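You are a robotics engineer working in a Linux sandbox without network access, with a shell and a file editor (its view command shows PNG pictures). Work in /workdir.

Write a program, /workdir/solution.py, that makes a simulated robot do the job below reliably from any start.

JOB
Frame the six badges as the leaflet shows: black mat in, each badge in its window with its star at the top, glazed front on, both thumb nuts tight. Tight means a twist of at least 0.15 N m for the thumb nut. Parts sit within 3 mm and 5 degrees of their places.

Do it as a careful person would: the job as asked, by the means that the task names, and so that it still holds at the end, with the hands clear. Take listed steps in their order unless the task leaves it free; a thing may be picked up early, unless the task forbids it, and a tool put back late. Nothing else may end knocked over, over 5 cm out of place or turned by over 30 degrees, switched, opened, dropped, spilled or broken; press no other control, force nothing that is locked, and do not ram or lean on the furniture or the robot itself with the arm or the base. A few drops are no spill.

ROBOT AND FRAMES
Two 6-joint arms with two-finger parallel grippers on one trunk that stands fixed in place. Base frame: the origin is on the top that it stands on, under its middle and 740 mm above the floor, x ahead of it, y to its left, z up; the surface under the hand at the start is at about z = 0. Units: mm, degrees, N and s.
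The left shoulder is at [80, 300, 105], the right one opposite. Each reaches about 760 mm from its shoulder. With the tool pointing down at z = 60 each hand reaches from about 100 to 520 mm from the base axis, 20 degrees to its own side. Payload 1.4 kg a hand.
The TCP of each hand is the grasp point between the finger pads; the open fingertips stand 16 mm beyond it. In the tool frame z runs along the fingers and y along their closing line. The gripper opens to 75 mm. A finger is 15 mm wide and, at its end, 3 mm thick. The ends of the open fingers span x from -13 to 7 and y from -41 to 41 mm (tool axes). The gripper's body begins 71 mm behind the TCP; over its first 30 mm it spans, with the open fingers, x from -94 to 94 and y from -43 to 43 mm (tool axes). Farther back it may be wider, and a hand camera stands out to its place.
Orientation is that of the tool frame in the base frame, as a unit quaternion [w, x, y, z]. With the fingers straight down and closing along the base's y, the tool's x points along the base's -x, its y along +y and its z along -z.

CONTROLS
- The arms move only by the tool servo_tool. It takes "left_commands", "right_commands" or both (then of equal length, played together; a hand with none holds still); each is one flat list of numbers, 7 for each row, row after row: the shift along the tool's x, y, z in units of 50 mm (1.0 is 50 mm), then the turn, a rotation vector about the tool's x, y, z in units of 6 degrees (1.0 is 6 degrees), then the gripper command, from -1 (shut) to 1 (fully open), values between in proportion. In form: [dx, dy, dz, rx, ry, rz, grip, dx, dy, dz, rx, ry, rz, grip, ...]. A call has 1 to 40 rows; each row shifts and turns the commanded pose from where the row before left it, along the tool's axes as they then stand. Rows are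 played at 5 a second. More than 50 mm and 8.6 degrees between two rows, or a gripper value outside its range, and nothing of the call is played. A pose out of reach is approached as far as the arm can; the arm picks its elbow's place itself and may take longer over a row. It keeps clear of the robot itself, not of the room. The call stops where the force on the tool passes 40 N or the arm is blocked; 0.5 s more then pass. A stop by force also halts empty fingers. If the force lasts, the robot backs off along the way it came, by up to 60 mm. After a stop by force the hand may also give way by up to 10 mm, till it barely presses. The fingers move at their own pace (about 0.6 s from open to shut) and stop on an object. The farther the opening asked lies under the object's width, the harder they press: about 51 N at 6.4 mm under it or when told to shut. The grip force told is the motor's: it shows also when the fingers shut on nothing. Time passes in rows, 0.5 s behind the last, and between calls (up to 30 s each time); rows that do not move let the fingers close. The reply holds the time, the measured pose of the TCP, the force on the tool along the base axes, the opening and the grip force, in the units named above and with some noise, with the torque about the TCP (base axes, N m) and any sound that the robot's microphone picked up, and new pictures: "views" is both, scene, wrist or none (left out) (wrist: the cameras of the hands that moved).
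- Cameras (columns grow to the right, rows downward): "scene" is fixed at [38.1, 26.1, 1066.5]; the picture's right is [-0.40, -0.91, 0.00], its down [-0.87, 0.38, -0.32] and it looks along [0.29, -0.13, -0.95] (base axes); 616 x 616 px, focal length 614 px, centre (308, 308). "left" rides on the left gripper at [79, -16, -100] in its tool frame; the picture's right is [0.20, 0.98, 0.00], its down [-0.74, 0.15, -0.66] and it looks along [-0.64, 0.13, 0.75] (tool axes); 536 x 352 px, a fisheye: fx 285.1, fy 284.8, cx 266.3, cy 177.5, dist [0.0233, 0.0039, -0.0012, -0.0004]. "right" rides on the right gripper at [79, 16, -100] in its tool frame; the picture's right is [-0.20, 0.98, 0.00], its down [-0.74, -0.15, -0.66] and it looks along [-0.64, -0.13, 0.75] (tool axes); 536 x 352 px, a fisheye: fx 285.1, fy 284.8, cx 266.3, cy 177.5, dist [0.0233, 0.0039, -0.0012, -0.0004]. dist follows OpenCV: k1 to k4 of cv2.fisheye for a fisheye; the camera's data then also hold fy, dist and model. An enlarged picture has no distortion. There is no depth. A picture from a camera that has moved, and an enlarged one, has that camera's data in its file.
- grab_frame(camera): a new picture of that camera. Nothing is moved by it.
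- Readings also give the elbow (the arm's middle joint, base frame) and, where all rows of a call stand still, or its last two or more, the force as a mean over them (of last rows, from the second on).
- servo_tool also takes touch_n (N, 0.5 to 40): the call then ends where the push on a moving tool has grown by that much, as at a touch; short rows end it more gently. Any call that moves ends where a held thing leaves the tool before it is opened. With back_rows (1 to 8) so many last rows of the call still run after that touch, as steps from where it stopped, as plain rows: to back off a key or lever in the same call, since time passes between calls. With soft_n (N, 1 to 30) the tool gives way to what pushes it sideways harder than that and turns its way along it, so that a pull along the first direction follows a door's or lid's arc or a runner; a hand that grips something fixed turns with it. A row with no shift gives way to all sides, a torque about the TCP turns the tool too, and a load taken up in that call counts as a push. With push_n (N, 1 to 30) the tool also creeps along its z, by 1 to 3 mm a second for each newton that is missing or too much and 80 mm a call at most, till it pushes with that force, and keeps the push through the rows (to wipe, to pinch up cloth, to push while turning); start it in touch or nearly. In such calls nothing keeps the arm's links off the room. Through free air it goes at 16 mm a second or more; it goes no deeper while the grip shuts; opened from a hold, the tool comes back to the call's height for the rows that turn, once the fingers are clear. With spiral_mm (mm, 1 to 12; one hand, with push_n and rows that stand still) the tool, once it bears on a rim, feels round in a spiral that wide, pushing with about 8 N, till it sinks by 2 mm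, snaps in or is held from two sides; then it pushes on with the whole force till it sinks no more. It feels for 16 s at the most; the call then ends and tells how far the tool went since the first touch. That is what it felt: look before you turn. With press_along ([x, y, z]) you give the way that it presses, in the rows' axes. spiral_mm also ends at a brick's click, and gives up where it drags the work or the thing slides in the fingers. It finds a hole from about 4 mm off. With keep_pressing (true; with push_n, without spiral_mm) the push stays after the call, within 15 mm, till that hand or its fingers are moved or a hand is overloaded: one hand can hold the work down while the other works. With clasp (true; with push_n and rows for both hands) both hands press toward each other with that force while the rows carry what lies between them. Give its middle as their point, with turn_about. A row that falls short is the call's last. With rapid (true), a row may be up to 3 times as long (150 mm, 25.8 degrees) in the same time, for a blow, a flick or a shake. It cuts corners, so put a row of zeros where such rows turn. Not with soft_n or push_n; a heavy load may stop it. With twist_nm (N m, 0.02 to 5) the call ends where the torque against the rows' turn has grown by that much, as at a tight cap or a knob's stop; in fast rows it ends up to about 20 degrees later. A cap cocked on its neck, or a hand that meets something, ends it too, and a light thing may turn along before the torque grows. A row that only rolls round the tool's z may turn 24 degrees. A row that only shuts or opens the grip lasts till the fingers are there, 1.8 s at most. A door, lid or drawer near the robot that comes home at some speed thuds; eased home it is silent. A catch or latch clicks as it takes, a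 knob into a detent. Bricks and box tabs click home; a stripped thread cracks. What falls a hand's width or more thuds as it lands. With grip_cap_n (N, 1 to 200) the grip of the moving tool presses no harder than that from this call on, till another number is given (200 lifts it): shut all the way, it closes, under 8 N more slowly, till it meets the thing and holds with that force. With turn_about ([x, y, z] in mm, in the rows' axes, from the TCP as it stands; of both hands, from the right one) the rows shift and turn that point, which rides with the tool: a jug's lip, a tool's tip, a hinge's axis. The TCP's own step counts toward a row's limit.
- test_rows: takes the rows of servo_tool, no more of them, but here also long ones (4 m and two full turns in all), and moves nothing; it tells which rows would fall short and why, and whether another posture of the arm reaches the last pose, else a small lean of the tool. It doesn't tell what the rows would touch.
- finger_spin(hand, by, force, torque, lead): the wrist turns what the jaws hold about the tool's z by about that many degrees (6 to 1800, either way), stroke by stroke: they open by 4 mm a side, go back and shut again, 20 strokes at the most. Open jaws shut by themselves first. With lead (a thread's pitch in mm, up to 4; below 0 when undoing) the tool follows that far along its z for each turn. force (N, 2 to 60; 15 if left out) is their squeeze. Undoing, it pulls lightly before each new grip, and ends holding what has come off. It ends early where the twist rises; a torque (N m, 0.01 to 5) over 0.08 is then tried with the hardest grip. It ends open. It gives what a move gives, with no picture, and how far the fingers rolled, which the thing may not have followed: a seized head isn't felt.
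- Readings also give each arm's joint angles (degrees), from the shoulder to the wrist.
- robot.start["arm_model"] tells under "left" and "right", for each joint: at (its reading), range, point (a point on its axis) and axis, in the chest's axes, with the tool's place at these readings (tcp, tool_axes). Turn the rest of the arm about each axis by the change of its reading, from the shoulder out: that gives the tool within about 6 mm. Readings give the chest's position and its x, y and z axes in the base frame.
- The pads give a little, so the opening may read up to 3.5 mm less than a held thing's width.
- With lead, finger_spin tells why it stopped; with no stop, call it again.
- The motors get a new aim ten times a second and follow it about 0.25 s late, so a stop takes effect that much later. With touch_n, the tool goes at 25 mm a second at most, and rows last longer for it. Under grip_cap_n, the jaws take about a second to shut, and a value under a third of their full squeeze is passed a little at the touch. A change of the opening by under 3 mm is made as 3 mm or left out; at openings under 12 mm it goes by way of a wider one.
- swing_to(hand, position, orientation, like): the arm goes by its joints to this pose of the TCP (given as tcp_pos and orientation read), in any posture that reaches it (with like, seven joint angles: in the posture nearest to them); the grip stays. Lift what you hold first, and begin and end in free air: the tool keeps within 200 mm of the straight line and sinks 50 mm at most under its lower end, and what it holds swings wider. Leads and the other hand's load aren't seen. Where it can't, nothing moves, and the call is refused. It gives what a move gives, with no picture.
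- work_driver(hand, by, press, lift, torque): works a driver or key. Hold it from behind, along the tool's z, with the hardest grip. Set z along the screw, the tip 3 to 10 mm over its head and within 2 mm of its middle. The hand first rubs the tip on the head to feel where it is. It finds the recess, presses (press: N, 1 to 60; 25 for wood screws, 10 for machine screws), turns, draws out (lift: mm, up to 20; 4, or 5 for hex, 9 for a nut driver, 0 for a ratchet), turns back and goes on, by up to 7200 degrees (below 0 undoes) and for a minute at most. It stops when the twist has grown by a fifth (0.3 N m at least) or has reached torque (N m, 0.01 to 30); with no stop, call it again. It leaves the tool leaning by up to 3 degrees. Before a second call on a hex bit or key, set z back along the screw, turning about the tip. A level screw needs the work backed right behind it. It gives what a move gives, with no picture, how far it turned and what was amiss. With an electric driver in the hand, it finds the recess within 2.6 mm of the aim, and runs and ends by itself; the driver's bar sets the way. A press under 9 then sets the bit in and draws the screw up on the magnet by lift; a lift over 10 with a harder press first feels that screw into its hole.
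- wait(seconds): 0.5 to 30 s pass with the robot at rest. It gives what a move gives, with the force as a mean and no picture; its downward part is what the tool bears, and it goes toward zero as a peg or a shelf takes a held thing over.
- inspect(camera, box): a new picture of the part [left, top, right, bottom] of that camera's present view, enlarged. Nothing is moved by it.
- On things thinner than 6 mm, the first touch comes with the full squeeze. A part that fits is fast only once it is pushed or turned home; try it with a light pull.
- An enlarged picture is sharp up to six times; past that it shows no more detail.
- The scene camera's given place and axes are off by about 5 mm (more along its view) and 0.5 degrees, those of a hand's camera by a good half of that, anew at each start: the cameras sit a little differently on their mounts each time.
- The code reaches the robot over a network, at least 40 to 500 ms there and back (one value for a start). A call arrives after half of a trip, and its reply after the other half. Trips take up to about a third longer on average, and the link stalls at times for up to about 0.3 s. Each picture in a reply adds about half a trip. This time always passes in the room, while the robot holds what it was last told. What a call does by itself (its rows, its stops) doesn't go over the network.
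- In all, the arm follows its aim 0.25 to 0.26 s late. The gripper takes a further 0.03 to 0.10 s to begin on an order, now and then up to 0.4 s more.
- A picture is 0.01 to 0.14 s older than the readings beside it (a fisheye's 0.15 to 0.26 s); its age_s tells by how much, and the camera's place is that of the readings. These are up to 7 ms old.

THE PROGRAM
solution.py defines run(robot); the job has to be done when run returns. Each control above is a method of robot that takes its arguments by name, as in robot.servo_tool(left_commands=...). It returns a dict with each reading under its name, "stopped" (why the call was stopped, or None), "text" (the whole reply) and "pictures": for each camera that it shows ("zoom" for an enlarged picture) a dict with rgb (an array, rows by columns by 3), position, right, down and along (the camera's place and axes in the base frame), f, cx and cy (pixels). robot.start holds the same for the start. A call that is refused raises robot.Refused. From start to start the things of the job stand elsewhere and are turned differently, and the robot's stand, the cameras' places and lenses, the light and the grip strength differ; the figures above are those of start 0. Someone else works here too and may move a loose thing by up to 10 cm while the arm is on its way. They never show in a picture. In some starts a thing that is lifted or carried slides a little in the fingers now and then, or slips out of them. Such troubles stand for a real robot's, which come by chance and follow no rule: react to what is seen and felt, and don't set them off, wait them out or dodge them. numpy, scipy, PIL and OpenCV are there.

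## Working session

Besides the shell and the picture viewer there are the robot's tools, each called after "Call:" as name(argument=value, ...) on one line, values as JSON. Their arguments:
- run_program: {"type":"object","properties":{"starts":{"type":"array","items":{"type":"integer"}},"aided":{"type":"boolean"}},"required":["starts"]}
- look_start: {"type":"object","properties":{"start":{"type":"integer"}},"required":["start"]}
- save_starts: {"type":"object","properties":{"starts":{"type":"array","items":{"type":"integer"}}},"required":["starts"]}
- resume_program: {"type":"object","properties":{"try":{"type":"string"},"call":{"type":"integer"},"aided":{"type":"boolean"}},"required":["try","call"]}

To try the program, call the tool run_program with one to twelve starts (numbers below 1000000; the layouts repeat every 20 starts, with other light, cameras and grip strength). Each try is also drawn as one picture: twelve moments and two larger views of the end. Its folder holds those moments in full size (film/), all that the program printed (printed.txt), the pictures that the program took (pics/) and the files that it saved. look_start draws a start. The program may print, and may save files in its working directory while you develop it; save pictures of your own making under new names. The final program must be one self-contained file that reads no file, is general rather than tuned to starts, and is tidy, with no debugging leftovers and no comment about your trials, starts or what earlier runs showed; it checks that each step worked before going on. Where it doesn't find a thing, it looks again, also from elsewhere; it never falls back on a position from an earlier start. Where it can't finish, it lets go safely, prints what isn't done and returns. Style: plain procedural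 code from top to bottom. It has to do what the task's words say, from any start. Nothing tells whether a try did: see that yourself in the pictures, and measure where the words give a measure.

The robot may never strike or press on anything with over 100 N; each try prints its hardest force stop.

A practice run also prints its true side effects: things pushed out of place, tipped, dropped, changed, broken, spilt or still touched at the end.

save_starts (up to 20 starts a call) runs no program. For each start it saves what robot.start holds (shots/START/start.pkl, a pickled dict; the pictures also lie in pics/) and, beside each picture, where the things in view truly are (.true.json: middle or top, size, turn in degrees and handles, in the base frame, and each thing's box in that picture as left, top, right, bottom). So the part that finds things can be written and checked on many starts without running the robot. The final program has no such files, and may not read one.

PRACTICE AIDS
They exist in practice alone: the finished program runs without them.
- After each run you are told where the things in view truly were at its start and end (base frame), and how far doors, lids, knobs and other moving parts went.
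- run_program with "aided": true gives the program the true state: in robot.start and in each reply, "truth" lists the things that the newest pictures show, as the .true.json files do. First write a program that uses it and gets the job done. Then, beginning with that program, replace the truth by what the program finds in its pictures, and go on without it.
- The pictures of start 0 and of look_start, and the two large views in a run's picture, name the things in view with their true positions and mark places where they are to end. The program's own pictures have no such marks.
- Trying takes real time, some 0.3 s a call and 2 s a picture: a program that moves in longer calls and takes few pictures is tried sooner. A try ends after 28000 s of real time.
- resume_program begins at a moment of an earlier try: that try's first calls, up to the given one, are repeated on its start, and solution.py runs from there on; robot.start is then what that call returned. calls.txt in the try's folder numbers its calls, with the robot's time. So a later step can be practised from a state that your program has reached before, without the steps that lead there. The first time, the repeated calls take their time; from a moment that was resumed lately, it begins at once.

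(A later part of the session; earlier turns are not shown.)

```bash
cd /workdir; cat src/c_vision.py
```

```text
# ---------------------------------------------------------------- pictures

def camera_pose(picture):
    u, _, vt = np.linalg.svd(np.array([picture["right"], picture["down"], picture["along"]]).T)
    frame = pose(picture["position"])
    frame[:3, :3] = u @ vt
    return frame


def project(picture, points):
    """Pixel places and depths of points in an enlarged picture."""
    local = carry(inverse(picture["pose"]), points)
    depth = np.maximum(local[..., 2], 1.0)
    return local[..., :2] / depth[..., None] * picture["f"] + (picture["cx"], picture["cy"]), depth


def sample(image, places):
    places = np.clip(places, -1e4, 1e4).astype(np.float32)
    return cv2.remap(image, places[..., 0], places[..., 1], cv2.INTER_LINEAR)


def zoom_box(camera, points):
    """The part of the camera's plain view that holds these points."""
    data = robot.start["pictures"][camera]
    frame = camera_pose(data) if camera == "scene" else tool(camera) @ arms[camera]["mount"]
    local = carry(inverse(frame), points)
    aside = np.hypot(local[:, 0], local[:, 1]) + 1e-9
    angle = np.arctan2(aside, local[:, 2])
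    spread = angle * (1 + data["dist"][0] * angle ** 2) if "dist" in data else np.tan(np.minimum(angle, 1.4))
    places = local[:, :2] * (data["f"] * spread / aside)[:, None] + (data["cx"], data["cy"])
    size = np.array(data["rgb"].shape[1::-1])
    border = np.array([0 if camera == "scene" else 45, 0])
    low = np.clip(places.min(0), border, size - border - 40)
    high = np.clip(places.max(0), low + 40, size - border)
    return [int(value) for value in (*low, *high)]


def look(camera, points):
    """An enlarged picture of these points, with its true pose and the pixels that the hand leaves free."""
    picture = dict(robot.inspect(camera=camera, box=zoom_box(camera, points))["pictures"]["zoom"])
    picture["pose"] = camera_pose(picture)
    picture["free"] = np.pad(np.ones(np.array(picture["rgb"].shape[:2]) - 8, np.float32), 4)
    picture["colour"] = cv2.GaussianBlur(picture["rgb"].astype(np.float32), (0, 0), 0.7)
    if camera != "scene":
        arm = arms[camera]
        picture["pose"] = tool(camera) @ arm["mount"]
        cover(picture, tool(camera), gripper_solids(arm["gap"]))
    return picture


def cover(picture, frame, pieces):
    """Marks what these convex pieces hide."""
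    free = picture["free"].copy()
    for corners in pieces:
        places, _ = project(picture, carry(frame, corners))
        cv2.fillConvexPoly(free, cv2.convexHull(np.clip(places, -2e4, 2e4).astype(np.int32)), 0)
    picture["free"] = free


def block(x, y, z):
    return np.array([(a, b, c) for a in x for b in y for c in z], float)


def gripper_solids(gap):
    pieces = [block((-40, 10), (-52, 52), (-100, -68))]
    for side in (-1, 1):
        tip = block((-8, 8), side * (gap / 2 + np.array([-1, 4.5])), (17,))
        middle = block((-36, 9), side * (gap / 2 + np.array([-1, 12])), (-22,))
        root = block((-36, 10), side * (gap / 2 + np.array([-1, 24])), (-50, -72))
        pieces += [np.vstack([tip, middle]), np.vstack([middle, root])]
    return pieces


# ---------------------------------------------------------------- what the things look like

def arc(radius, z=0.0, centre=(0, 0), count=40):
    """Points of a circle, with their tangents."""
    angle = (np.arange(count) + 0.5) * 2 * np.pi / count
    cos, sin = np.cos(angle), np.sin(angle)
    return np.c_[centre[0] + radius * cos, centre[1] + radius * sin, np.full(count, z), -sin, cos, 0 * cos]


def stretch(start, end, count):
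    """Points of a straight edge, with their tangents."""
    start, along = np.array(start, float), np.subtract(end, start)
    shares = (np.arange(count) + 1.0) / (count + 1)
    return np.c_[start + np.outer(shares, along), np.tile(along / np.linalg.norm(along), (count, 1))]


def reverse(edge):
    return edge * [1, 1, 1, -1, -1, -1]


def rectangle(half, z=0.0, count=30):
    corners = [(x * half[0], y * half[1], z) for x, y in ((-1, -1), (1, -1), (1, 1), (-1, 1), (-1, -1))]
    return np.vstack([stretch(start, end, count) for start, end in zip(corners, corners[1:])])


def star_corners():
    angle = np.arange(10) * np.pi / 5
    radius = np.tile(STAR_RADII, 5)
    return np.c_[STAR_OFFSET + radius * np.cos(angle), radius * np.sin(angle), np.zeros(10)]


def solids(name):
    """Convex pieces that enclose a thing."""
    kind = kind_of(name)
    heights = (0, -THICKNESS[kind])
    if kind == "mat":
        return [block((-65, 65), (-95, 95), heights)]
    if kind in ("box", "front"):
        return [block(x, y, heights) for side in (-1, 1) for x, y in (
            ((side * 64, side * 86), (-116, 116)), ((-86, 86), (side * 94, side * 116)))]
    radius = BADGE_RADIUS if kind == "badge" else NUT_RADIUS
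    return [np.vstack([arc(radius + 0.5, z, count=16)[:, :3] for z in heights])]


def outward(edge):
    return np.c_[edge[:, 4], -edge[:, 3], edge[:, 5]]


def facing(edge, eye):
    """How far the upright face under each point of an edge is turned toward the eye, from -1 to 1."""
    sight = eye - edge[:, :3]
    return (sight * outward(edge)).sum(1) / np.linalg.norm(sight, axis=1)


def silhouette(radius, top, bottom, eye):
    """The outer edge of an upright cylinder."""
    rim, foot, side = arc(radius, top), arc(radius, bottom), facing(arc(radius, top), eye)
    flank = radius * heading(np.degrees(np.arctan2(eye[1], eye[0])) + 90)
    count = int((top - bottom) * 0.6 * side.max())
    return np.vstack([rim[side < 0] if eye[2] > top else reverse(rim[side > 0]),
                      foot[side > 0.1] if eye[2] > bottom else reverse(foot[side < 0]),
                      stretch(flank + (0, 0, bottom), flank + (0, 0, top), max(count, 0)),
                      stretch((0, 0, top) - flank, (0, 0, bottom) - flank, max(count, 0))])


def beside(edge, radius, top, bottom, eye):
    """The points of an edge that show neither before nor behind an upright cylinder."""
    sight = eye - edge[:, :3]
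    ends = np.sort((np.array([top, bottom]) - edge[:, 2:3]) / (sight[:, 2:] + 1e-9))
    share = np.clip(-(edge[:, :2] * sight[:, :2]).sum(1) / (sight[:, :2] ** 2).sum(1), *ends.T)
    return edge[np.linalg.norm(edge[:, :2] + share[:, None] * sight[:, :2], axis=1) > radius + 0.3]


def nut_outline(eye):
    head, collar = (NUT_RADIUS, -0.5, -NUT_GRIP), (COLLAR_RADIUS, -NUT_GRIP, -THICKNESS["nut"])
    edges = [beside(silhouette(*head, eye), *collar, eye), beside(silhouette(*collar, eye), *head, eye)]
    rim, slope = arc(NUT_RADIUS, -0.5), eye[2] / np.linalg.norm(eye)
    bore = arc(BORE_RADIUS, 0 if slope > 0 else -THICKNESS["nut"], count=30)
    if abs(slope) > 0.3:
        edges.append((bore if slope > 0 else reverse(bore))[facing(bore, eye) < 0.1])
    if slope > 0.6:
        edges.append(reverse(rim[facing(rim, eye) > 0.2]))
    return np.vstack(edges)


def outline(shape, eye):
    """The edges that show from eye, in the thing's frame, each with the marked side on its left.
    A badge has three shapes: its "ring", the whole print of a "badge", and the plain disc of its colour."""
    if shape in ("box", "front"):
        edge = np.vstack([rectangle(FRAME_OUTER), reverse(rectangle(FRAME_INNER))])
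        edge = edge[np.abs(facing(edge, eye) - 0.07) > 0.08]
        chamfer_shows = ((eye - edge[:, :3]) * (outward(edge) + (0, 0, 1))).sum(1) > 0
        edge[:, :3] -= CHAMFER * np.where(chamfer_shows[:, None], (0, 0, 1), outward(edge))
        return edge
    if shape == "mat":
        windows = [reverse(arc(WINDOW_RADIUS, -0.6, middle)) for middle in WINDOWS.values()]
        edge = np.vstack([rectangle(MAT_HALF, -0.6), *windows])
        return edge[facing(edge, eye) < 0]
    if shape == "window":
        edge = reverse(arc(WINDOW_RADIUS, -0.6, count=120))
        return edge[facing(edge, eye) < 0]
    if shape == "nut":
        return nut_outline(eye)
    if shape in HUES:
        return silhouette(BADGE_RADIUS, -2, -THICKNESS["badge"], eye)
    if shape == "stud":
        tip, flank = arc(STUD_RADIUS, -1.5), STUD_RADIUS * heading(np.degrees(np.arctan2(eye[1], eye[0])) + 90)
        return np.vstack([tip[facing(tip, eye) < 0], stretch(flank - (0, 0, 5), flank - (0, 0, 1.5), 8),
                          stretch(-flank - (0, 0, 1.5), -flank - (0, 0, 5), 8)])
    if shape == "display":
        edge = outline("badge", eye)
        return np.vstack([np.c_[carry(seat, edge[:, :3]), edge[:, 3:] @ seat[:3, :3].T] for seat in seats.values()])
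    ring = [arc(RING_RADII[1], count=60), reverse(arc(RING_RADII[0], count=60))]
    star = star_corners()
    points = [stretch(start, end, 3) for start, end in zip(star, np.roll(star, -1, 0))]
    return np.vstack(ring + (points if shape == "badge" else []))


def marking(colour, shape):
    """A grey picture in which the marked side of a shape's edges is the brighter one."""
    red, green, blue = np.moveaxis(colour, 2, 0)
    if shape in ("box", "front"):
        return np.log(blue + 20) * 2 + 8 * (blue - green) / (red + green + blue + 30)
    if shape in ("mat", "window"):
        return -np.log(red + green + 20)
    if shape in ("nut", "stud"):
        return np.log((red + 8) / (blue + 8)) * 2
    if shape in HUES:
        tint = np.cos(np.radians(HUES[shape] - np.array([0, 120, 240], np.float32)))
        return np.log(colour + 12) @ tint
    if shape == "badge":
        return 1.3 * (colour.min(2) + 5) / (colour.max(2) + 25)
    return colour.min(2) / 100


# ---------------------------------------------------------------- measuring a pose from edges

def find_edges(picture, grey, points, tangents, reach):
    """Searches across each expected edge. Gives the places found, the search directions and the contrasts."""
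    places, depth = project(picture, points)
    along = project(picture, points + 0.1 * tangents)[0] - places
    along /= np.linalg.norm(along, axis=1)[:, None] + 1e-9
    across = np.c_[-along[:, 1], along[:, 0]]
    span = np.clip(reach * picture["f"] / depth, 2, 70)[:, None]
    steps = np.arange(-np.ceil(span.max()) - 3, np.ceil(span.max()) + 3.1, 0.5)
    lanes = [places[:, None] + steps[:, None] * across[:, None] + side * along[:, None] for side in (-1.5, 0, 1.5)]
    colour = sum(sample(picture["colour"], lane) for lane in lanes) / 3
    level = sum(sample(grey, lane) for lane in lanes) / 3
    free = sample(picture["free"], lanes[1]) > 0.99
    contrast = (level[:, :-8] - level[:, 8:]) * (free[:, :-8] & free[:, 8:])
    steep = np.maximum(np.linalg.norm(colour[:, 2:-6] - colour[:, 6:-2], axis=2),
                       30 * (level[:, 2:-6] - level[:, 6:-2]))
    steps = steps[4:-4]
    score = steep * np.clip(contrast / 0.2, 0, 1) * (1 - 0.5 * (steps / span) ** 2) * (np.abs(steps) <= span)
    row, best = np.arange(len(points)), np.clip(score.argmax(1), 1, len(steps) - 2)
    before, peak, after = (steep[row, best + k] for k in (-1, 0, 1))
    offset = steps[best] + 0.25 * np.clip((before - after) / np.minimum(before - 2 * peak + after, -1e-6), -2, 2)
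    shows = free[:, len(steps) // 2 + 4] & (depth > 20)
    return places + offset[:, None] * across, across, shows, np.where(score[row, best] > 4, contrast[row, best], 0)


def fit(pictures, shape, guess, spread, reach):
    """Refines a guessed pose, good to about spread, on the edges within reach mm of it.
    Gives the pose and the share of the expected edges that it agrees with."""
    greys = [marking(picture["colour"], shape) for picture in pictures]
    frame, doubt = guess, np.diag(1 / np.array(spread, float) ** 2)
    for stage in [reach * 0.6 ** k for k in range(12) if reach * 0.6 ** k > 0.5] + [0.5, 0.4]:
        found = []
        for picture, grey in zip(pictures, greys):
            edge = outline(shape, carry(inverse(frame), picture["pose"][:3, 3]))
            places, across, shows, contrast = find_edges(
                picture, grey, carry(frame, edge[:, :3]), edge[:, 3:] @ frame[:3, :3].T, stage)
            found.append((picture, edge[shows, :3], places[shows], across[shows], contrast[shows] > 0.1))
        for _ in range(4):
            normal, pull, agreed = doubt.copy(), doubt @ difference(guess, frame), []
            for picture, points, places, across, sharp in found:
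                points = carry(frame, points)
                now, depth = project(picture, points)
                miss = ((places - now) * across).sum(1)
                lean = ((now - (picture["cx"], picture["cy"])) * across).sum(1)
                slope = np.c_[across * picture["f"], -lean] / depth[:, None] @ picture["pose"][:3, :3].T
                rows = np.c_[slope, np.radians(np.cross(points - frame[:3, 3], slope))]
                tolerance = np.maximum(0.5, 0.3 * stage * picture["f"] / depth)
                weight = sharp / (tolerance ** 2 + miss ** 2) / 4
                normal += rows.T @ (rows * weight[:, None])
                pull += rows.T @ (weight * miss)
                agreed.append(sharp & (np.abs(miss) < 2 * tolerance))
            step = np.linalg.solve(normal, pull)
            frame = moved(frame, step[:3], step[3:])
    agreed = np.concatenate(agreed)
    return frame, agreed.sum() / max(len(agreed), 0.3 * len(edge))


def measure(pictures, shape, guess, spread, reach):
    """As fit, but if few edges agree it also searches farther afield, and closer by."""
    best = fit(pictures, shape, guess, spread, reach)
    for doubt, scale in ((2, 2.2), (1, 0.4)):
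        if best[1] < 0.85:
            other = fit(pictures, shape, guess, doubt * np.array(spread), scale * reach)
            best = other if other[1] > best[1] + 0.05 else best
    return best


# ---------------------------------------------------------------- spotting things in a view from above

def from_above(picture, image, centre, half, step):
    """The image as it would show from straight above on the level plane through centre."""
    axis = np.arange(-half, half + 0.01, step)
    grid = np.stack(np.meshgrid(axis, axis, [0], indexing="ij"), -1)[:, :, 0] + centre
    places, depth = project(picture, grid)
    blur = np.clip(0.35 * step * picture["f"] / depth[len(axis) // 2, len(axis) // 2], 0.3, 3)
    free = sample(picture["free"], places) * (depth > 20)
    return sample(cv2.GaussianBlur(image, (0, 0), blur), places), free, grid


def stencil(kind, step, yaw):
    """Where a thing turned by yaw shows its mark, and where it does not."""
    size = 160 if kind in ("box", "front", "mat") else 23 if kind in ("badge", "nut") else 32
    axis = np.arange(-(size // step), size // step + 1) * step
    x, y = np.meshgrid(axis, axis, indexing="ij")
    radius = np.hypot(x, y)
    cos, sin, _ = heading(yaw)
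    x, y = np.abs(x * cos + y * sin), np.abs(y * cos - x * sin)
    if kind == "badge":
        return np.abs(radius - np.mean(RING_RADII)) < 0.8, np.abs(radius - 22) < 1
    if kind == "nut":
        return radius < 11, np.abs(radius - 19) < 4
    if kind in HUES:
        return radius < 20, np.abs(radius - 28) < 3
    if kind == "mat":
        inside = np.minimum(MAT_HALF[0] - x, MAT_HALF[1] - y)
        window = np.hypot(x - 31, np.minimum(y, np.abs(y - 61)))
        return (inside > 0) & (window > WINDOW_RADIUS), (window < WINDOW_RADIUS - 3) | (np.abs(inside + 8) < 6)
    rail = np.abs(np.minimum(FRAME_OUTER[0] - x, FRAME_OUTER[1] - y) - 10)
    return rail < 10, (rail > 12) & (rail < 26)


def mark_from_above(picture, kind, centre, half, step):
    colour, free, grid = from_above(picture, picture["colour"], centre, half, step)
    red, green, blue = np.moveaxis(colour, 2, 0)
    if kind == "badge":
        white = cv2.morphologyEx(colour.min(2), cv2.MORPH_TOPHAT, np.ones((5, 5)))
        mark = np.clip(cv2.dilate(white, np.ones((3, 3))) / 50, 0, 1)
    elif kind == "nut" or kind in HUES:
        tint = marking(colour, kind)
        ground = cv2.medianBlur(np.uint8(np.clip(tint * 60, 90 if kind == "nut" else 12, 255)), 81) / 60
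        mark = np.clip((tint - ground - 0.15) / 0.3, 0, 1)
    elif kind == "mat":
        mark = np.clip((120 - colour.max(2)) / 50, 0, 1) * np.clip((45 - np.abs(red - blue)) / 20, 0, 1)
    else:
        mark = np.clip(np.maximum(20 * (np.minimum(red, blue) - green) / (red + green + blue + 30),
                                  (blue - 225) / 20), 0, 1)
    return mark.astype(np.float32), free.astype(np.float32), grid


def candidates(picture, kind, centre, half, count):
    """The likeliest poses of things of this kind, about at the height of centre and within half of it."""
    step, margin = (0.7, 25) if kind in ("badge", "nut") else (1.5, 40)
    lifts, yaws = [0], [0]
    if kind in ("box", "front", "mat"):
        step, margin, lifts, yaws = 3.0, 130, (9, 0, -9, -18), range(-90, 90, 4)
    stencils = [[(part / part.sum()).astype(np.float32) for part in stencil(kind, step, yaw)] for yaw in yaws]
    scores, variants = [], []
    for lift in lifts:
        mark, free, grid = mark_from_above(picture, kind, centre + (0, 0, lift), half + margin, step)
        for yaw, (marked, plain) in zip(yaws, stencils):
            variants.append((centre[2] + lift, yaw))
            scores.append(cv2.filter2D((1.5 * mark - 0.5) * free, -1, marked, borderType=cv2.BORDER_CONSTANT)
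                          - cv2.filter2D(mark * free, -1, plain, borderType=cv2.BORDER_CONSTANT))
    score, choice, places = np.max(scores, 0), np.argmax(scores, 0), grid[..., :2]
    score[np.abs(places - centre[:2]).max(2) > half] = 0
    result = []
    for _ in range(count):
        best = np.unravel_index(score.argmax(), score.shape)
        if score[best] < 0.1:
            break
        height, yaw = variants[choice[best]]
        result.append(pose((*places[best], height), (0, 0, yaw)))
        score[np.linalg.norm(places - places[best], axis=2) < margin] = 0
    return result
```

```bash
cd /workdir; cat src/d_find.py
```

```text
# ---------------------------------------------------------------- recognising things

def face(picture, frame, points):
    """The colours at points of a thing's top face, and whether they show."""
    places = project(picture, carry(frame, points))[0][None]
    return sample(picture["colour"], places)[0], sample(picture["free"], places)[0] > 0.99


def disc_points(radius, step):
    axis = np.arange(-radius, radius + 0.01, step)
    points = block(axis, axis, [0])
    return points[np.hypot(points[:, 0], points[:, 1]) < radius]


def read_badge(picture, frame):
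    """The badge's colour, the turn of its star, and how well star and lettering match the face."""
    points = disc_points(16.5, 0.5)
    colours, shows = face(picture, frame, points)
    if shows.mean() < 0.5:
        return None, 0, 0
    colours, (x, y, _) = colours[shows], points[shows].T
    white, turns = colours.min(1), np.arange(0, 360, 3)[:, None]
    up, aside = (np.cos(np.radians(turn)) * x + np.sin(np.radians(turn)) * y for turn in (turns, turns + 90))
    from_point = np.abs(wrapped(np.degrees(np.arctan2(aside, up - STAR_OFFSET)), 72))
    star = np.hypot(up - STAR_OFFSET, aside) * np.interp(from_point, (0, 36), 1 / np.array(STAR_RADII)) < 1
    rows = np.vstack([white, star + 0.55 * ((np.abs(up + 5) < 4) & (np.abs(aside) < 12))])
    glare = np.linalg.qr(np.c_[x * 0 + 1, x, y, x * x, x * y, y * y])[0]
    rows = rows - rows @ glare @ glare.T
    scores = rows[1:] @ rows[0] / np.linalg.norm(rows[1:], axis=1) / np.hypot(np.linalg.norm(rows[0]), 200)
    ground = np.median(colours[white <= np.percentile(white, 30)], axis=0)
    hue, saturation, _ = cv2.cvtColor(ground[None, None] / 255, cv2.COLOR_RGB2HSV)[0, 0]
    name = min(HUES, key=lambda colour: abs(wrapped(hue - HUES[colour])))
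    return name if saturation > 0.25 else None, turns[scores.argmax(), 0], scores.max()


def has_right_inside(picture, kind, frame):
    """Tells the two frames apart: the box shows its pale floor or the black mat, the front shows dim glass."""
    web = np.vstack([block([0], range(-80, 81, 8), [-10]), block(range(-56, 57, 8), (-30.5, 30.5), [-10])])
    inside, shows = face(picture, frame, web)
    rail, rail_shows = face(picture, frame, rectangle((75, 105))[:, :3])
    if shows.sum() < 8 or rail_shows.sum() < 10:
        return False
    low, middle = np.percentile(inside[shows, 1], (30, 50)) / np.median(rail[rail_shows, 1])
    return low > 0.32 if kind == "front" else low < 0.32 or middle > 0.83


def recognise_badge(picture, guess, spread):
    """From afar the thin ring shows poorly; star and lettering must then match the better."""
    frame, share = fit([picture], "ring", guess, spread, 3)
    if 0.25 < share < 0.7:
        leaning, its_share = fit([picture], "ring", frame, (*spread[:3], 12, 12, 1), 3)
        frame, share = (leaning, its_share) if its_share > share + 0.15 else (frame, share)
    name, turn, match = read_badge(picture, frame) if share > 0.4 else (None, 0, 0)
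    if not name or match < max(0.4, 1.05 - share):
        return None, None
    return name, fit([picture], "badge", frame @ pose(turn=(0, 0, turn)), spread, 0.8)[0]


def best_fit(picture, shape, guesses, spread, reach):
    return max((fit([picture], shape, guess, spread, reach) for guess in guesses), key=lambda result: result[1])


def recognise_disc(picture, name, guess, spread):
    """A badge that leans or lies on its face is first found by its colour."""
    spread = (*spread[:3], 12, 12, 1)
    frame, share = measure([picture], name, guess, spread, 5)
    if 0.2 < share < 0.8:
        guesses = [frame] + [moved(guess, (0, 0, 5), 35 * heading(angle)) for angle in range(0, 360, 45)]
        frame, share = best_fit(picture, name, guesses, spread, 6)
    colour, _, match = read_badge(picture, frame)
    if share < 0.5 or colour != name:
        return None, None
    found = recognise_badge(picture, frame, spread)
    if found[0] or match > 0.25 or share < 0.7:
        return found
    return name, fit([picture], name, frame @ pose((0, 0, -10), (180, 0, 0)), spread, 3)[0]


def shows_collar(picture, frame):
    """A nut's top is smooth. Where rings show on it, the nut stands on its head."""
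    points = np.vstack([arc(radius, count=120)[:, :3] for radius in np.arange(4.5, 9.6, 0.5)])
    level = np.log(face(picture, frame, points)[0].sum(1) + 30).reshape(-1, 12, 10).mean(2)
    return np.median(np.abs(level[6:] + level[:-6] - 2 * level[3:-3]).max(0)) > 0.19


def recognise_nut(picture, guess, spread):
    """A nut may also stand on its head, lean on its collar or lie on its side."""
    frame, share = fit([picture], "nut", guess, spread, 5)
    middle = frame @ pose((0, 0, -5)) if share > 0.4 else guess
    if share > 0.4 and shows_collar(picture, frame):
        frame, share = fit([picture], "nut", middle @ pose((0, 0, -5), (180, 0, 0)), (*spread[:3], 3, 3, 15), 4)
    for tilts, lead in (((22,), 0.17), ((44, 90), 0.08)):
        if 0.2 < share < 0.96 - lead:
            guesses = [middle @ pose(turn=tilt * heading(angle)) @ pose((0, 0, 5))
                       for tilt in tilts for angle in range(0, 360, 30)]
            other, its_share = best_fit(picture, "nut", guesses, (*spread[:3], 3, 3, 15), 4)
            if its_share > max(0.7, share) + lead:
                return "nut", other
    return ("nut", frame) if share > 0.55 else (None, None)


def recognise_board(picture, kind, guess, spread):
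    """The box, the front or the mat. The last two may lean on something, and the mat's windows repeat."""
    frame, share = measure([picture], kind, guess, spread, 12)
    if kind != "box" and 0.3 < share < 0.85:
        guesses = [moved(guess, (0, 0, 22), 13 * heading(angle)) for angle in range(0, 360, 45)]
        guesses += [frame @ pose((0, y, 0)) for y in (-61, 61) if kind == "mat"]
        other = best_fit(picture, kind, guesses, (20, 20, 12, 5, 5, 6), 16)
        frame, share = other if other[1] > max(0.75, share + 0.1) else (frame, share)
    if share < (0.7 if kind == "mat" else 0.6) or (kind != "mat" and not has_right_inside(picture, kind, frame)):
        return None, None
    if kind == "front" and np.all(np.abs(difference(frame, things["box"])[:3]) < (20, 20, 8)):
        return None, None
    return kind, frame @ pose(turn=(0, 0, wrapped(yaw_of(frame), 180) - yaw_of(frame)))


def recognise(picture, kind, guess, spread):
    """Measures a candidate. Gives its name and pose, or two Nones if it is not of that kind."""
    if kind == "badge":
        return recognise_badge(picture, guess, spread)
    if kind == "nut":
        return recognise_nut(picture, guess, spread)
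    if kind in HUES:
        return recognise_disc(picture, kind, guess, spread)
    return recognise_board(picture, kind, guess, spread)


def spot(picture, name, centre, half, spread):
    """Looks for a thing within half of centre and notes it, with any other badge that shows."""
    kind, seen = kind_of(name), False
    heights = (centre[2], *{"badge": (23, 11), "nut": (30, 12, 52)}.get(kind, ()))
    for mounted in STUDS.keys() & things.keys() if kind == "nut" else ():
        cover(picture, things[mounted], [2.2 * piece for piece in solids(mounted)])
    if kind == "mat":
        cover(picture, things["box"], solids("box"))
    for shape in dict.fromkeys((kind, name)):
        count = 6 if shape in ("badge", "nut") else 2
        for height in heights:
            for guess in candidates(picture, shape, np.r_[centre[:2], height], half, count):
                if seen and shape != "badge":
                    break
                found, frame = recognise(picture, shape, guess, spread)
                if found:
                    things[found], seen = frame, seen or found == name
            if seen:
                return True
    return False


def around(centre, radius):
    return arc(radius, centre[2], centre[:2], 12)[:, :3]


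def nearest_hand(point):
    return min(arms, key=lambda hand: bearing(hand, point)[1])


def view_pose(hand, centre, roll=0.0, height=100.0):
    """A pose from which the hand's camera looks down on centre, clear of the leaflet behind the box."""
    azimuth, distance = bearing(hand, centre)
    tips = np.r_[centre[:2], height] - heading(azimuth) * (distance - np.clip(distance, 190, 490))
    if "box" in things:
        tips[0] = min(tips[0], things["box"][0, 3] + 125)
    return hand_pose(tips, azimuth + roll)


def look_for(hand, name, centre, half, roll=0.0):
    if arms[hand]["gap"] < 70:
        set_gap(hand, 75)
    travel(hand, view_pose(hand, centre, roll))
    size = half + (25 if kind_of(name) in ("badge", "nut") else 110)
    picture = look(hand, around(centre, size))
    return any(spot(picture, name, centre, within, arms[hand]["spread"])
               for within in ((35, half) if name == "nut" else (half,)))


def look_again(name):
    """Looks with a hand's camera around the place where the thing was last seen, and forgets that place if in vain."""
    centre = things.pop(name)[:3, 3]
    return look_for(nearest_hand(centre), name, centre, 110)


def search(name):
    """Finds a thing: where it was last seen, then with the scene camera, then hand over the whole table."""
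    height = {"box": BOX_TOP, "front": 34}.get(name, 22)
    if name in things and look_again(name):
        return
    middle = things["box"][:2, 3] if "box" in things else (330, 0)
    likely = {"box": 0, "front": 260, "nut": 260}.get(name, -260)
    for y in sorted((-260, 0, 260), key=lambda y: abs(y - likely)):
        for hand in arms:
            if not arms[hand]["parked"]:
                park(hand)
        centre = np.array([middle[0], middle[1] + y, height], float)
        if spot(look("scene", around(centre, 260)), name, centre, 230, [40, 40, 10, 1, 1, 6]):
            things[name][2, 3] = height  # from so far off, the height does not show
            if look_again(name):
                return
    grid = [(x, y) for y in range(-390, 391, 130) for x in (-30, 100, -160)]
    for roll in (0, 60):
        for x, y in sorted(grid, key=lambda place: abs(place[1] - likely)):
            centre = np.array([max(170, middle[0] + x), middle[1] + y, height], float)
            hand = nearest_hand(centre)
            if look_for(hand, name, centre, 110, roll * SIDE[hand]):
                return
    raise RuntimeError(f"the {name} is nowhere to be seen")


# ---------------------------------------------------------------- calibration on the box

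def fingertip_sightings(hand):
    """Each fingertip's apex in the tool frame, with the ray along which the camera sees it."""
    arm, frame = arms[hand], tool(hand)
    apexes = [np.array([6.7, side * (arm["gap"] / 2 + 1.55), 15]) for side in (-1, 1)]
    picture = look(hand, carry(frame, block((-3, 17), (-50, 50), [15])))
    brightness, result = picture["colour"].max(2), []
    for apex in apexes:
        up = np.cross((0, 1, 0), apex - arm["mount"][:3, 3])
        aside, along = np.meshgrid(np.arange(-9, 9, 0.1), np.arange(-14, 10, 0.1))
        points = apex + aside[..., None] * (0, 1, 0) + along[..., None] * up / np.linalg.norm(up)
        patch = sample(brightness, project(picture, carry(frame, points))[0])
        finger, ground = np.percentile(patch[:40], 10), np.median(patch)
        _, labels, boxes, _ = cv2.connectedComponentsWithStats(np.uint8(patch < 0.6 * finger + 0.4 * ground))
        dark = labels == 1 + boxes[1:, 4].argmax()
        top = np.flatnonzero(dark.sum(1) >= 5).max()
        if ground > 1.5 * finger and 30 < top < len(patch) - 5 and dark[top - 14:top - 4].sum() < 400:
            seen = points[top, int(round(np.nonzero(dark[top - 14:top - 4])[1].mean()))]
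            ray = carry(inverse(arm["mount"]), seen)
            result.append((apex, ray / np.linalg.norm(ray)))
    return result


def adjust(hand, views, tips):
    """Fits the joints' zero points, the arm's footing and the camera's mount. Gives each view's misfit."""
    arm = arms[hand]
    usual = np.array([3] * 6 + [30, 30, 10, 0.5, 0.5] + [3, 3, 3, 0.3, 0.3, 0.3])

    def misfits(values):
        arm["offsets"], arm["base"] = values[:6], pose(values[6:9], (*values[9:11], 0))
        arm["mount"] = moved(arm["stated mount"], values[11:14], values[14:17])
        result = [difference(tool(hand, joints) @ arm["mount"] @ seen, things["box"]) / [1, 1, 0.7, 0.2, 0.2, 0.2]
                  for joints, seen in views]
        result += [np.cross(carry(inverse(arm["mount"]), apex), ray) / 0.15 for apex, ray in tips]
        return np.concatenate(result + [values / usual])

    best = least_squares(misfits, np.zeros(len(usual)), loss="soft_l1", f_scale=2)
    return np.abs(misfits(best.x)[:6 * len(views)]).reshape(-1, 6).max(1)


def calibrate(hand):
    """The joints read some degrees wrong, so the hand first measures itself against the box and its own fingers."""
    arm, box, views, tips = arms[hand], things["box"], [], []
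    centre = box[:3, 3]
    for back, roll, height in ((0, 0, 110), (-10, 75, 85), (-20, -75, 110), (70, 20, 135), (-45, 0, 70),
                               (20, 40, 120), (20, -40, 90), (0, -20, 130)):
        travel(hand, view_pose(hand, centre - heading(bearing(hand, centre)[0]) * back, roll, height))
        if len(tips) < 4:
            tips += fingertip_sightings(hand)
        picture = look(hand, carry(box, rectangle((100, 130))[:, :3]))
        found = spot(picture, "box", centre, 30 if views else 90, UNCALIBRATED)
        seen, things["box"] = things["box"], box
        if found and np.abs(difference(seen, box)[3:]).max() < 20:
            views.append((arm["joints"], inverse(picture["pose"]) @ seen))
            misfits = adjust(hand, views, tips)
            if len(views) >= 4 and misfits.max() > 5:
                del views[misfits.argmax()]
                adjust(hand, views, tips)
        if len(views) >= 5 and len(tips) >= 2:
            break
    if len(views) < 4 or len(tips) < 2:
        raise RuntimeError(f"the {hand} hand could not be calibrated")
    arm["spread"] = CALIBRATED
```

```bash
cd /workdir; cat src/e_handle.py
```

```text
# ---------------------------------------------------------------- choosing a grasp

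def grasps(kind):
    """Tool poses in a thing's frame, each with a cost."""
    if kind == "mat":
        return [(tilt + abs(y) / 10, hand_pose((0, y, -6), yaw, tilt))
                for y in (0, -61, 61) for yaw in (90, -90) for tilt in range(0, 25, 2)]
    if kind == "front":
        return [(tilt + (x > 0) * 20, hand_pose((x, 0, -9), yaw, tilt))
                for x in (-75, 75) for yaw in (90, -90) for tilt in range(0, 21, 4)]
    if kind == "nut":
        return [(0, hand_pose((0, 0, -9), yaw)) for yaw in range(-180, 180, 15)]
    return [(tilt, hand_pose((0, 0, -5.7 + 0.08 * tilt), yaw, tilt))
            for yaw in range(-180, 180, 15) for tilt in range(0, 15, 2)]


def finger_room(frame, gap, name):
    """How far the fingers, opened to gap, stay from the other things, and the gripper from the trunk."""
    sides = [(7, 3, 16), (-7, 3, 16), (7, 5, 6), (-4, 5, 6), (-14.5, 5, 6), (7, 9, -9), (-26, 9, -9)]
    points = carry(frame, [(x, side * (gap / 2 + y), z) for x, y, z in sides for side in (-1, 1)])
    body = carry(frame, block((-94, 0, 110), (-45, 45), [-90]))
    room = np.hypot(body[:, 0], body[:, 1]).min() - TRUNK_RADIUS
    for other, place in things.items():
        if other in (name, "mat"):
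            continue
        x, y, _ = np.abs(carry(inverse(place), points)).T
        if other in ("box", "front"):
            aside = np.abs(np.maximum(x - 75, y - 105)) - 10
        else:
            aside = np.hypot(x, y) - (BADGE_RADIUS if other in WINDOWS else NUT_RADIUS)
        room = min(room, np.maximum(aside, 2 * (points[:, 2] - place[2, 3])).min())
    return room


def roll_of(hand, frame):
    """How far the tool in this pose is rolled from looking away from its arm's axis."""
    return wrapped(yaw_of(frame) + 180 - bearing(hand, frame[:3, 3])[0])


def turned_for(hand, place, grasp, roll=0.0):
    """The place, turned about its upright axis so that the hand in this grasp has that roll."""
    return moved(place, turn=(0, 0, roll - roll_of(hand, place @ grasp)))


def staleness(name, frame):
    """A cost for coming at a thing from a side that has been tried before."""
    return sum(3 * (abs(wrapped(yaw - yaw_of(frame))) < 20) for other, yaw in approaches if other == name)


def choose_straddle(name):
    """A hand and an upright grasp across the disc of a badge or nut that lies askew."""
    frame, options = things[name], []
    middle = carry(frame, (0, 0, -4.5))
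    tips = middle - (0, 0, min(5, (middle[2] - carry(frame, np.vstack(solids(name)))[:, 2].min()) / 2))
    hand, lean = nearest_hand(tips), np.degrees(np.arctan2(frame[1, 2], frame[0, 2]))
    for yaw in range(0, 360, 15 if tilt_of(frame) > 180 - ASKEW else 180):
        goal = hand_pose(tips, lean + yaw)
        roll = abs(roll_of(hand, goal))
        if roll < 105:
            crowding = 3 * max(0, 3 - finger_room(goal, GRIPS[kind_of(name)][0], name))
            options.append((crowding + roll / 40 + staleness(name, goal), goal))
    goal = min(options, key=lambda option: option[0])[1]
    goal[:3, :3] = tool(hand, solve_leaning(hand, raised(goal, 20), 4.0))[:3, :3]
    return hand, inverse(frame) @ moved(goal, tips - carry(goal, (0, 0, FINGERTIP)))


def choose_grasp(name, goal, any_turn):
    """The hand and the grasp that serve best both where the thing lies and at goal, or None."""
    kind = kind_of(name)
    opening, width, _ = GRIPS[kind]
    options = []
    for cost, grasp in grasps(kind):
        start = things[name] @ grasp
        cost += 3 * max(0, 3 - finger_room(start, opening, name)) + staleness(name, start)
        for hand in arms:
            end = (turned_for(hand, goal, grasp) if any_turn else goal) @ grasp
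            roll = max(abs(roll_of(hand, frame)) for frame in (start, end))
            if roll < 113 and max(bearing(hand, frame[:3, 3])[1] for frame in (start, end)) < 570:
                crowding = 3 * max(0, 3 - finger_room(end, width + 4, name))
                options.append((cost + crowding + roll / 40, hand, grasp, (start, end)))
    for _, hand, grasp, ends in sorted(options, key=lambda option: option[0]):
        if all(leeway(hand, raised(end, height)) > 4 for end in ends for height in (HOVER[kind], 0)):
            return hand, grasp
    return None


# ---------------------------------------------------------------- picking up and setting down

def look_over(hand, name, frame, margin=8):
    """A picture of a thing in this pose."""
    return look(hand, carry(frame, np.vstack(solids(name)) * (1 + margin / SIZES[kind_of(name)])))


def shape_of(name):
    """The shape by which a thing is measured as it now lies."""
    return name if name in WINDOWS and tilt_of(things[name]) > 90 else kind_of(name)


def find_near(name, picture, spread):
    """Looks for a thing within 25 mm of its noted pose. A thing that shows no turn keeps the noted one."""
    before = things[name]
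    if 5 < tilt_of(before) < 150:
        frame, share = measure([picture], shape_of(name), before, (8, 8, 6, 3, 3, 3), 6)
        if share > (0.6 if name == "nut" else 0.75):
            things[name] = frame
            return True
    top = carry(before, np.vstack(solids(name)))[:, 2].max()
    found = spot(picture, name, np.r_[before[:2, 3], top], 25, spread)
    if found and shape_of(name) in ("nut", *WINDOWS):
        things[name] = spun_like(things[name], before)
    return found


def track(name, picture, tilt=0.7):
    """Measures a thing anew near the pose in which it was last seen. Its tilt is good to about tilt."""
    frame, share = measure([picture], shape_of(name), things[name], (4, 4, 3, tilt, tilt, 2), 5)
    if share > 0.65:
        things[name] = frame
    elif not find_near(name, picture, (20, 20, 6, tilt, tilt, 6)):
        raise RuntimeError(f"the {name} is not where it was")


def check_hold(hand, picture):
    """Measures how the held thing sits in the fingers, and marks what it hides."""
    arm = arms[hand]
    name = arm["held"]
    if not holds(hand):
        raise RuntimeError(f"the {name} is no longer in the hand")
    guess = tool(hand) @ arm["in hand"]
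    frame, share = measure([picture], kind_of(name), guess, (4, 4, 3, 4, 4, 4), 4)
    if name == "nut" and tilt_of(inverse(guess) @ frame) < 6.5:  # a smaller tilt is not told from its chamfer
        guess[:3, 3] = frame[:3, 3]
        frame, its_share = measure([picture], "nut", guess, (3, 3, 2, 0.3, 0.3, 0.1), 4)
        share = max(share, its_share)
    if share < 0.6:
        raise RuntimeError(f"the {name} has shifted in the hand")
    arm["in hand"], things[name] = inverse(tool(hand)) @ frame, frame
    cover(picture, frame, solids(name))


def holds(hand):
    arm = arms[hand]
    return arm["held"] is not None and abs(arm["gap"] - GRIPS[kind_of(arm["held"])][1]) < 5


def grip(hand, name, grasp):
    """Shuts the fingers, which centre the thing between them."""
    arm = arms[hand]
    set_gap(hand, 0, GRIPS[kind_of(name)][2])
    arm["held"], arm["in hand"] = name, inverse(tool(hand)) @ things[name]
    arm["in hand"][1, 3] = inverse(grasp)[1, 3]
    if not holds(hand):
        raise RuntimeError(f"the fingers missed the {name}")


def pick_up(hand, name, grasp):
    """Takes the thing. Gives False, with the hand empty, if it is not where it was seen."""
    arm, kind = arms[hand], kind_of(name)
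    planned = things[name]
    approaches.append((name, yaw_of(planned @ grasp)))
    set_gap(hand, GRIPS[kind][0])
    travel(hand, raised(planned @ grasp, 45))
    if not find_near(name, look_over(hand, name, planned, 25), arm["spread"]):
        search(name)
        return False
    if np.abs(difference(things[name], planned)[3:]).max() > (15 if tilt_of(planned) > ASKEW else 8):
        return False
    if tilt_of(planned) > ASKEW:
        grasp = inverse(things[name]) @ moved(planned @ grasp, difference(things[name], planned)[:3])
    rim = carry(things[name], np.vstack(solids(name)))[:, 2].max()
    above = 5 + rim - carry(things[name] @ grasp, (0, 0, FINGERTIP))[2]
    for _ in range(3):
        settle(hand, raised(things[name] @ grasp, min(above, 40)), 1.0, 2)
        track(name, look_over(hand, name, things[name]))
        goal = things[name] @ grasp
        error = difference(goal, tool(hand))
        if np.linalg.norm(error[:2]) > 12 or np.abs(error[3:]).max() > 8:
            return False
        if np.linalg.norm(error[:2]) < (1.2 if kind == "nut" else 2.0):
            break
    expect_free(sink(hand, goal[2, 3]))
    if tool(hand)[2, 3] > goal[2, 3] + 2.8:
        expect_free(sink(hand, goal[2, 3] + 1))
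    arm["taken from"] = things[name]
    grip(hand, name, grasp)
    expect_free(sink(hand, goal[2, 3] + 14, 3))
    return True


def carry_over(hand, goal, height, within=2.0):
    """Brings the held thing to height above goal."""
    arm = arms[hand]
    target = raised(goal, height) @ inverse(arm["in hand"])
    if np.linalg.norm(difference(target, tool(hand))[:2]) > 15:
        travel(hand, raised(target, 8))
    return settle(hand, target, within, 3 if within > 1 else 6, SIZES[kind_of(arm["held"])])


def lower(hand, goal):
    """Takes the held thing straight down to goal's height, and on until it rests."""
    expect_free(sink(hand, (goal @ inverse(arms[hand]["in hand"]))[2, 3] + 1))
    for _ in range(6):
        height = tool(hand)[2, 3]
        expect_free(sink(hand, height - 2.5, 1.0))
        if height - tool(hand)[2, 3] < 1.2:
            return


def let_go(hand):
    """Opens a little and draws the fingers straight up."""
    arm = arms[hand]
    things[arm["held"]] = tool(hand) @ arm["in hand"]
    set_gap(hand, max(arm["gap"], GRIPS[kind_of(arm["held"])][1]) + 5)
    arm["held"] = None
    sink(hand, tool(hand)[2, 3] + 22, 4)


def set_down(hand, place):
    carry_over(hand, place, 12)
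    lower(hand, place)
    let_go(hand)


def spare_places(name):
    """Free places on the table before the board, where either hand can take a badge or nut."""
    others = [frame for other, frame in things.items() if other != name]
    for y in (0, 50, -50, 100, -100):
        place = pose((things["box"][0, 3] - 130 - SIZES[kind_of(name)], y, THICKNESS[kind_of(name)]))
        if all(np.linalg.norm(difference(frame, place)[:2]) > 75 for frame in others):
            yield place


def relay(name):
    """Lays a thing aside for the hand that can bring it to its place."""
    for place in spare_places(name) if kind_of(name) in ("badge", "nut") else ():
        choice = choose_grasp(name, place, True)
        if choice:
            hand, grasp = choice
            if pick_up(hand, name, grasp):
                set_down(hand, turned_for(hand, place, grasp))
            return
    del things[name]
    raise RuntimeError(f"no hand reaches the {name}")


def hand_over(giver):
    """Passes a thing that was taken upside down to the other hand, which takes it from the opposite side."""
    taker, name = OTHER[giver], arms[giver]["held"]
    hold = inverse(spun_like(arms[giver]["in hand"], np.eye(4)))
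    grasp = hand_pose((0, 0, -8 if name == "nut" else -6), 0)
    crosswise, back = pose(turn=(0, 0, -90 * SIDE[giver])), pose((0, 0, -36))
    approach = crosswise @ pose((0, 0, 50)) @ grasp
    places = [hand_pose((250, y, 250), -90 * SIDE[giver], tilt) for y in (-25, 0, 25) for tilt in range(70, 111, 10)]
    meeting = max(places, key=lambda place: min(leeway(giver, place @ hold @ back), leeway(taker, place @ approach)))
    travel(giver, meeting @ hold)
    set_gap(taker, GRIPS[kind_of(name)][0])
    go_over(taker, meeting @ approach)
    frame = meeting @ crosswise
    for distance in (22, 14):
        picture = look_over(taker, name, frame, 25)
        picture["pose"] = inverse(frame) @ picture["pose"]
        if not spot(picture, name, np.zeros(3), 25, (20, 20, 10, 2, 2, 6)) or tilt_of(things[name]) > 20:
            raise RuntimeError(f"the {taker} hand does not see the {name} in the other")
        things[name], frame = frame @ things[name], frame @ pose(things[name][:3, 3])
        settle(taker, frame @ pose((0, 0, distance)) @ grasp, 1.0, 3)
    expect_free(follow(taker, line(taker, tool(taker), frame @ grasp, 2)))
    arms[taker]["taken from"] = turned_for(taker, next(spare_places(name)), grasp)
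    grip(taker, name, grasp)
    set_gap(giver, arms[giver]["gap"] + 14)
    arms[giver]["held"] = None
    expect_free(follow(giver, line(giver, tool(giver), tool(giver) @ back, 6)))
    return taker


def set_upright(name):
    """Takes a badge or nut that lies askew and lays it aside, tipped so far that it comes to rest upright."""
    hand, grasp = choose_straddle(name)
    if not pick_up(hand, name, grasp):
        return
    if tilt_of(things[name]) > 125:
        hand = hand_over(hand)
    x, _, z = arms[hand]["in hand"][:3, 2]
    tips = min(spare_places(name), key=lambda place: bearing(hand, place[:3, 3])[1])[:3, 3]
    frame = hand_pose(tips, -90 * SIDE[hand], np.clip(np.degrees(np.arctan2(-x, -z)), -28, 28))
    place = frame @ arms[hand]["in hand"]
    set_down(hand, raised(place, -carry(place, np.vstack(solids(name)))[:, 2].min()))
    search(name)


def fetch(name, goal):
    """Takes the thing in a hand that can bring it to goal, and gives that hand."""
    if name not in things:
        search(name)
    for _ in range(8):
        if kind_of(name) in ("badge", "nut") and tilt_of(things[name]) > ASKEW:
            set_upright(name)
            continue
        choice = choose_grasp(name, goal, name == "nut")
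        if choice is None:
            relay(name)
        elif pick_up(choice[0], name, choice[1]):
            return choice[0]
    raise RuntimeError(f"the {name} could not be picked up")


def free_hands():
    """After a mishap: puts back what a hand still holds, and looks where a lost thing fell."""
    take_readings(robot.wait(seconds=1.0))
    for hand, arm in arms.items():
        if holds(hand):
            set_down(hand, arm["taken from"])
        lost, arm["held"] = arm["held"], None
        if arm["grip"] == -1:
            set_gap(hand, arm["gap"] + 8)
        if lost:
            place = levelled(tool(hand) @ arm["in hand"])
            things[lost] = raised(place, arm["taken from"][2, 3] - place[2, 3])
            go_over(hand, raised(tool(hand), 40))
            search(lost)
```

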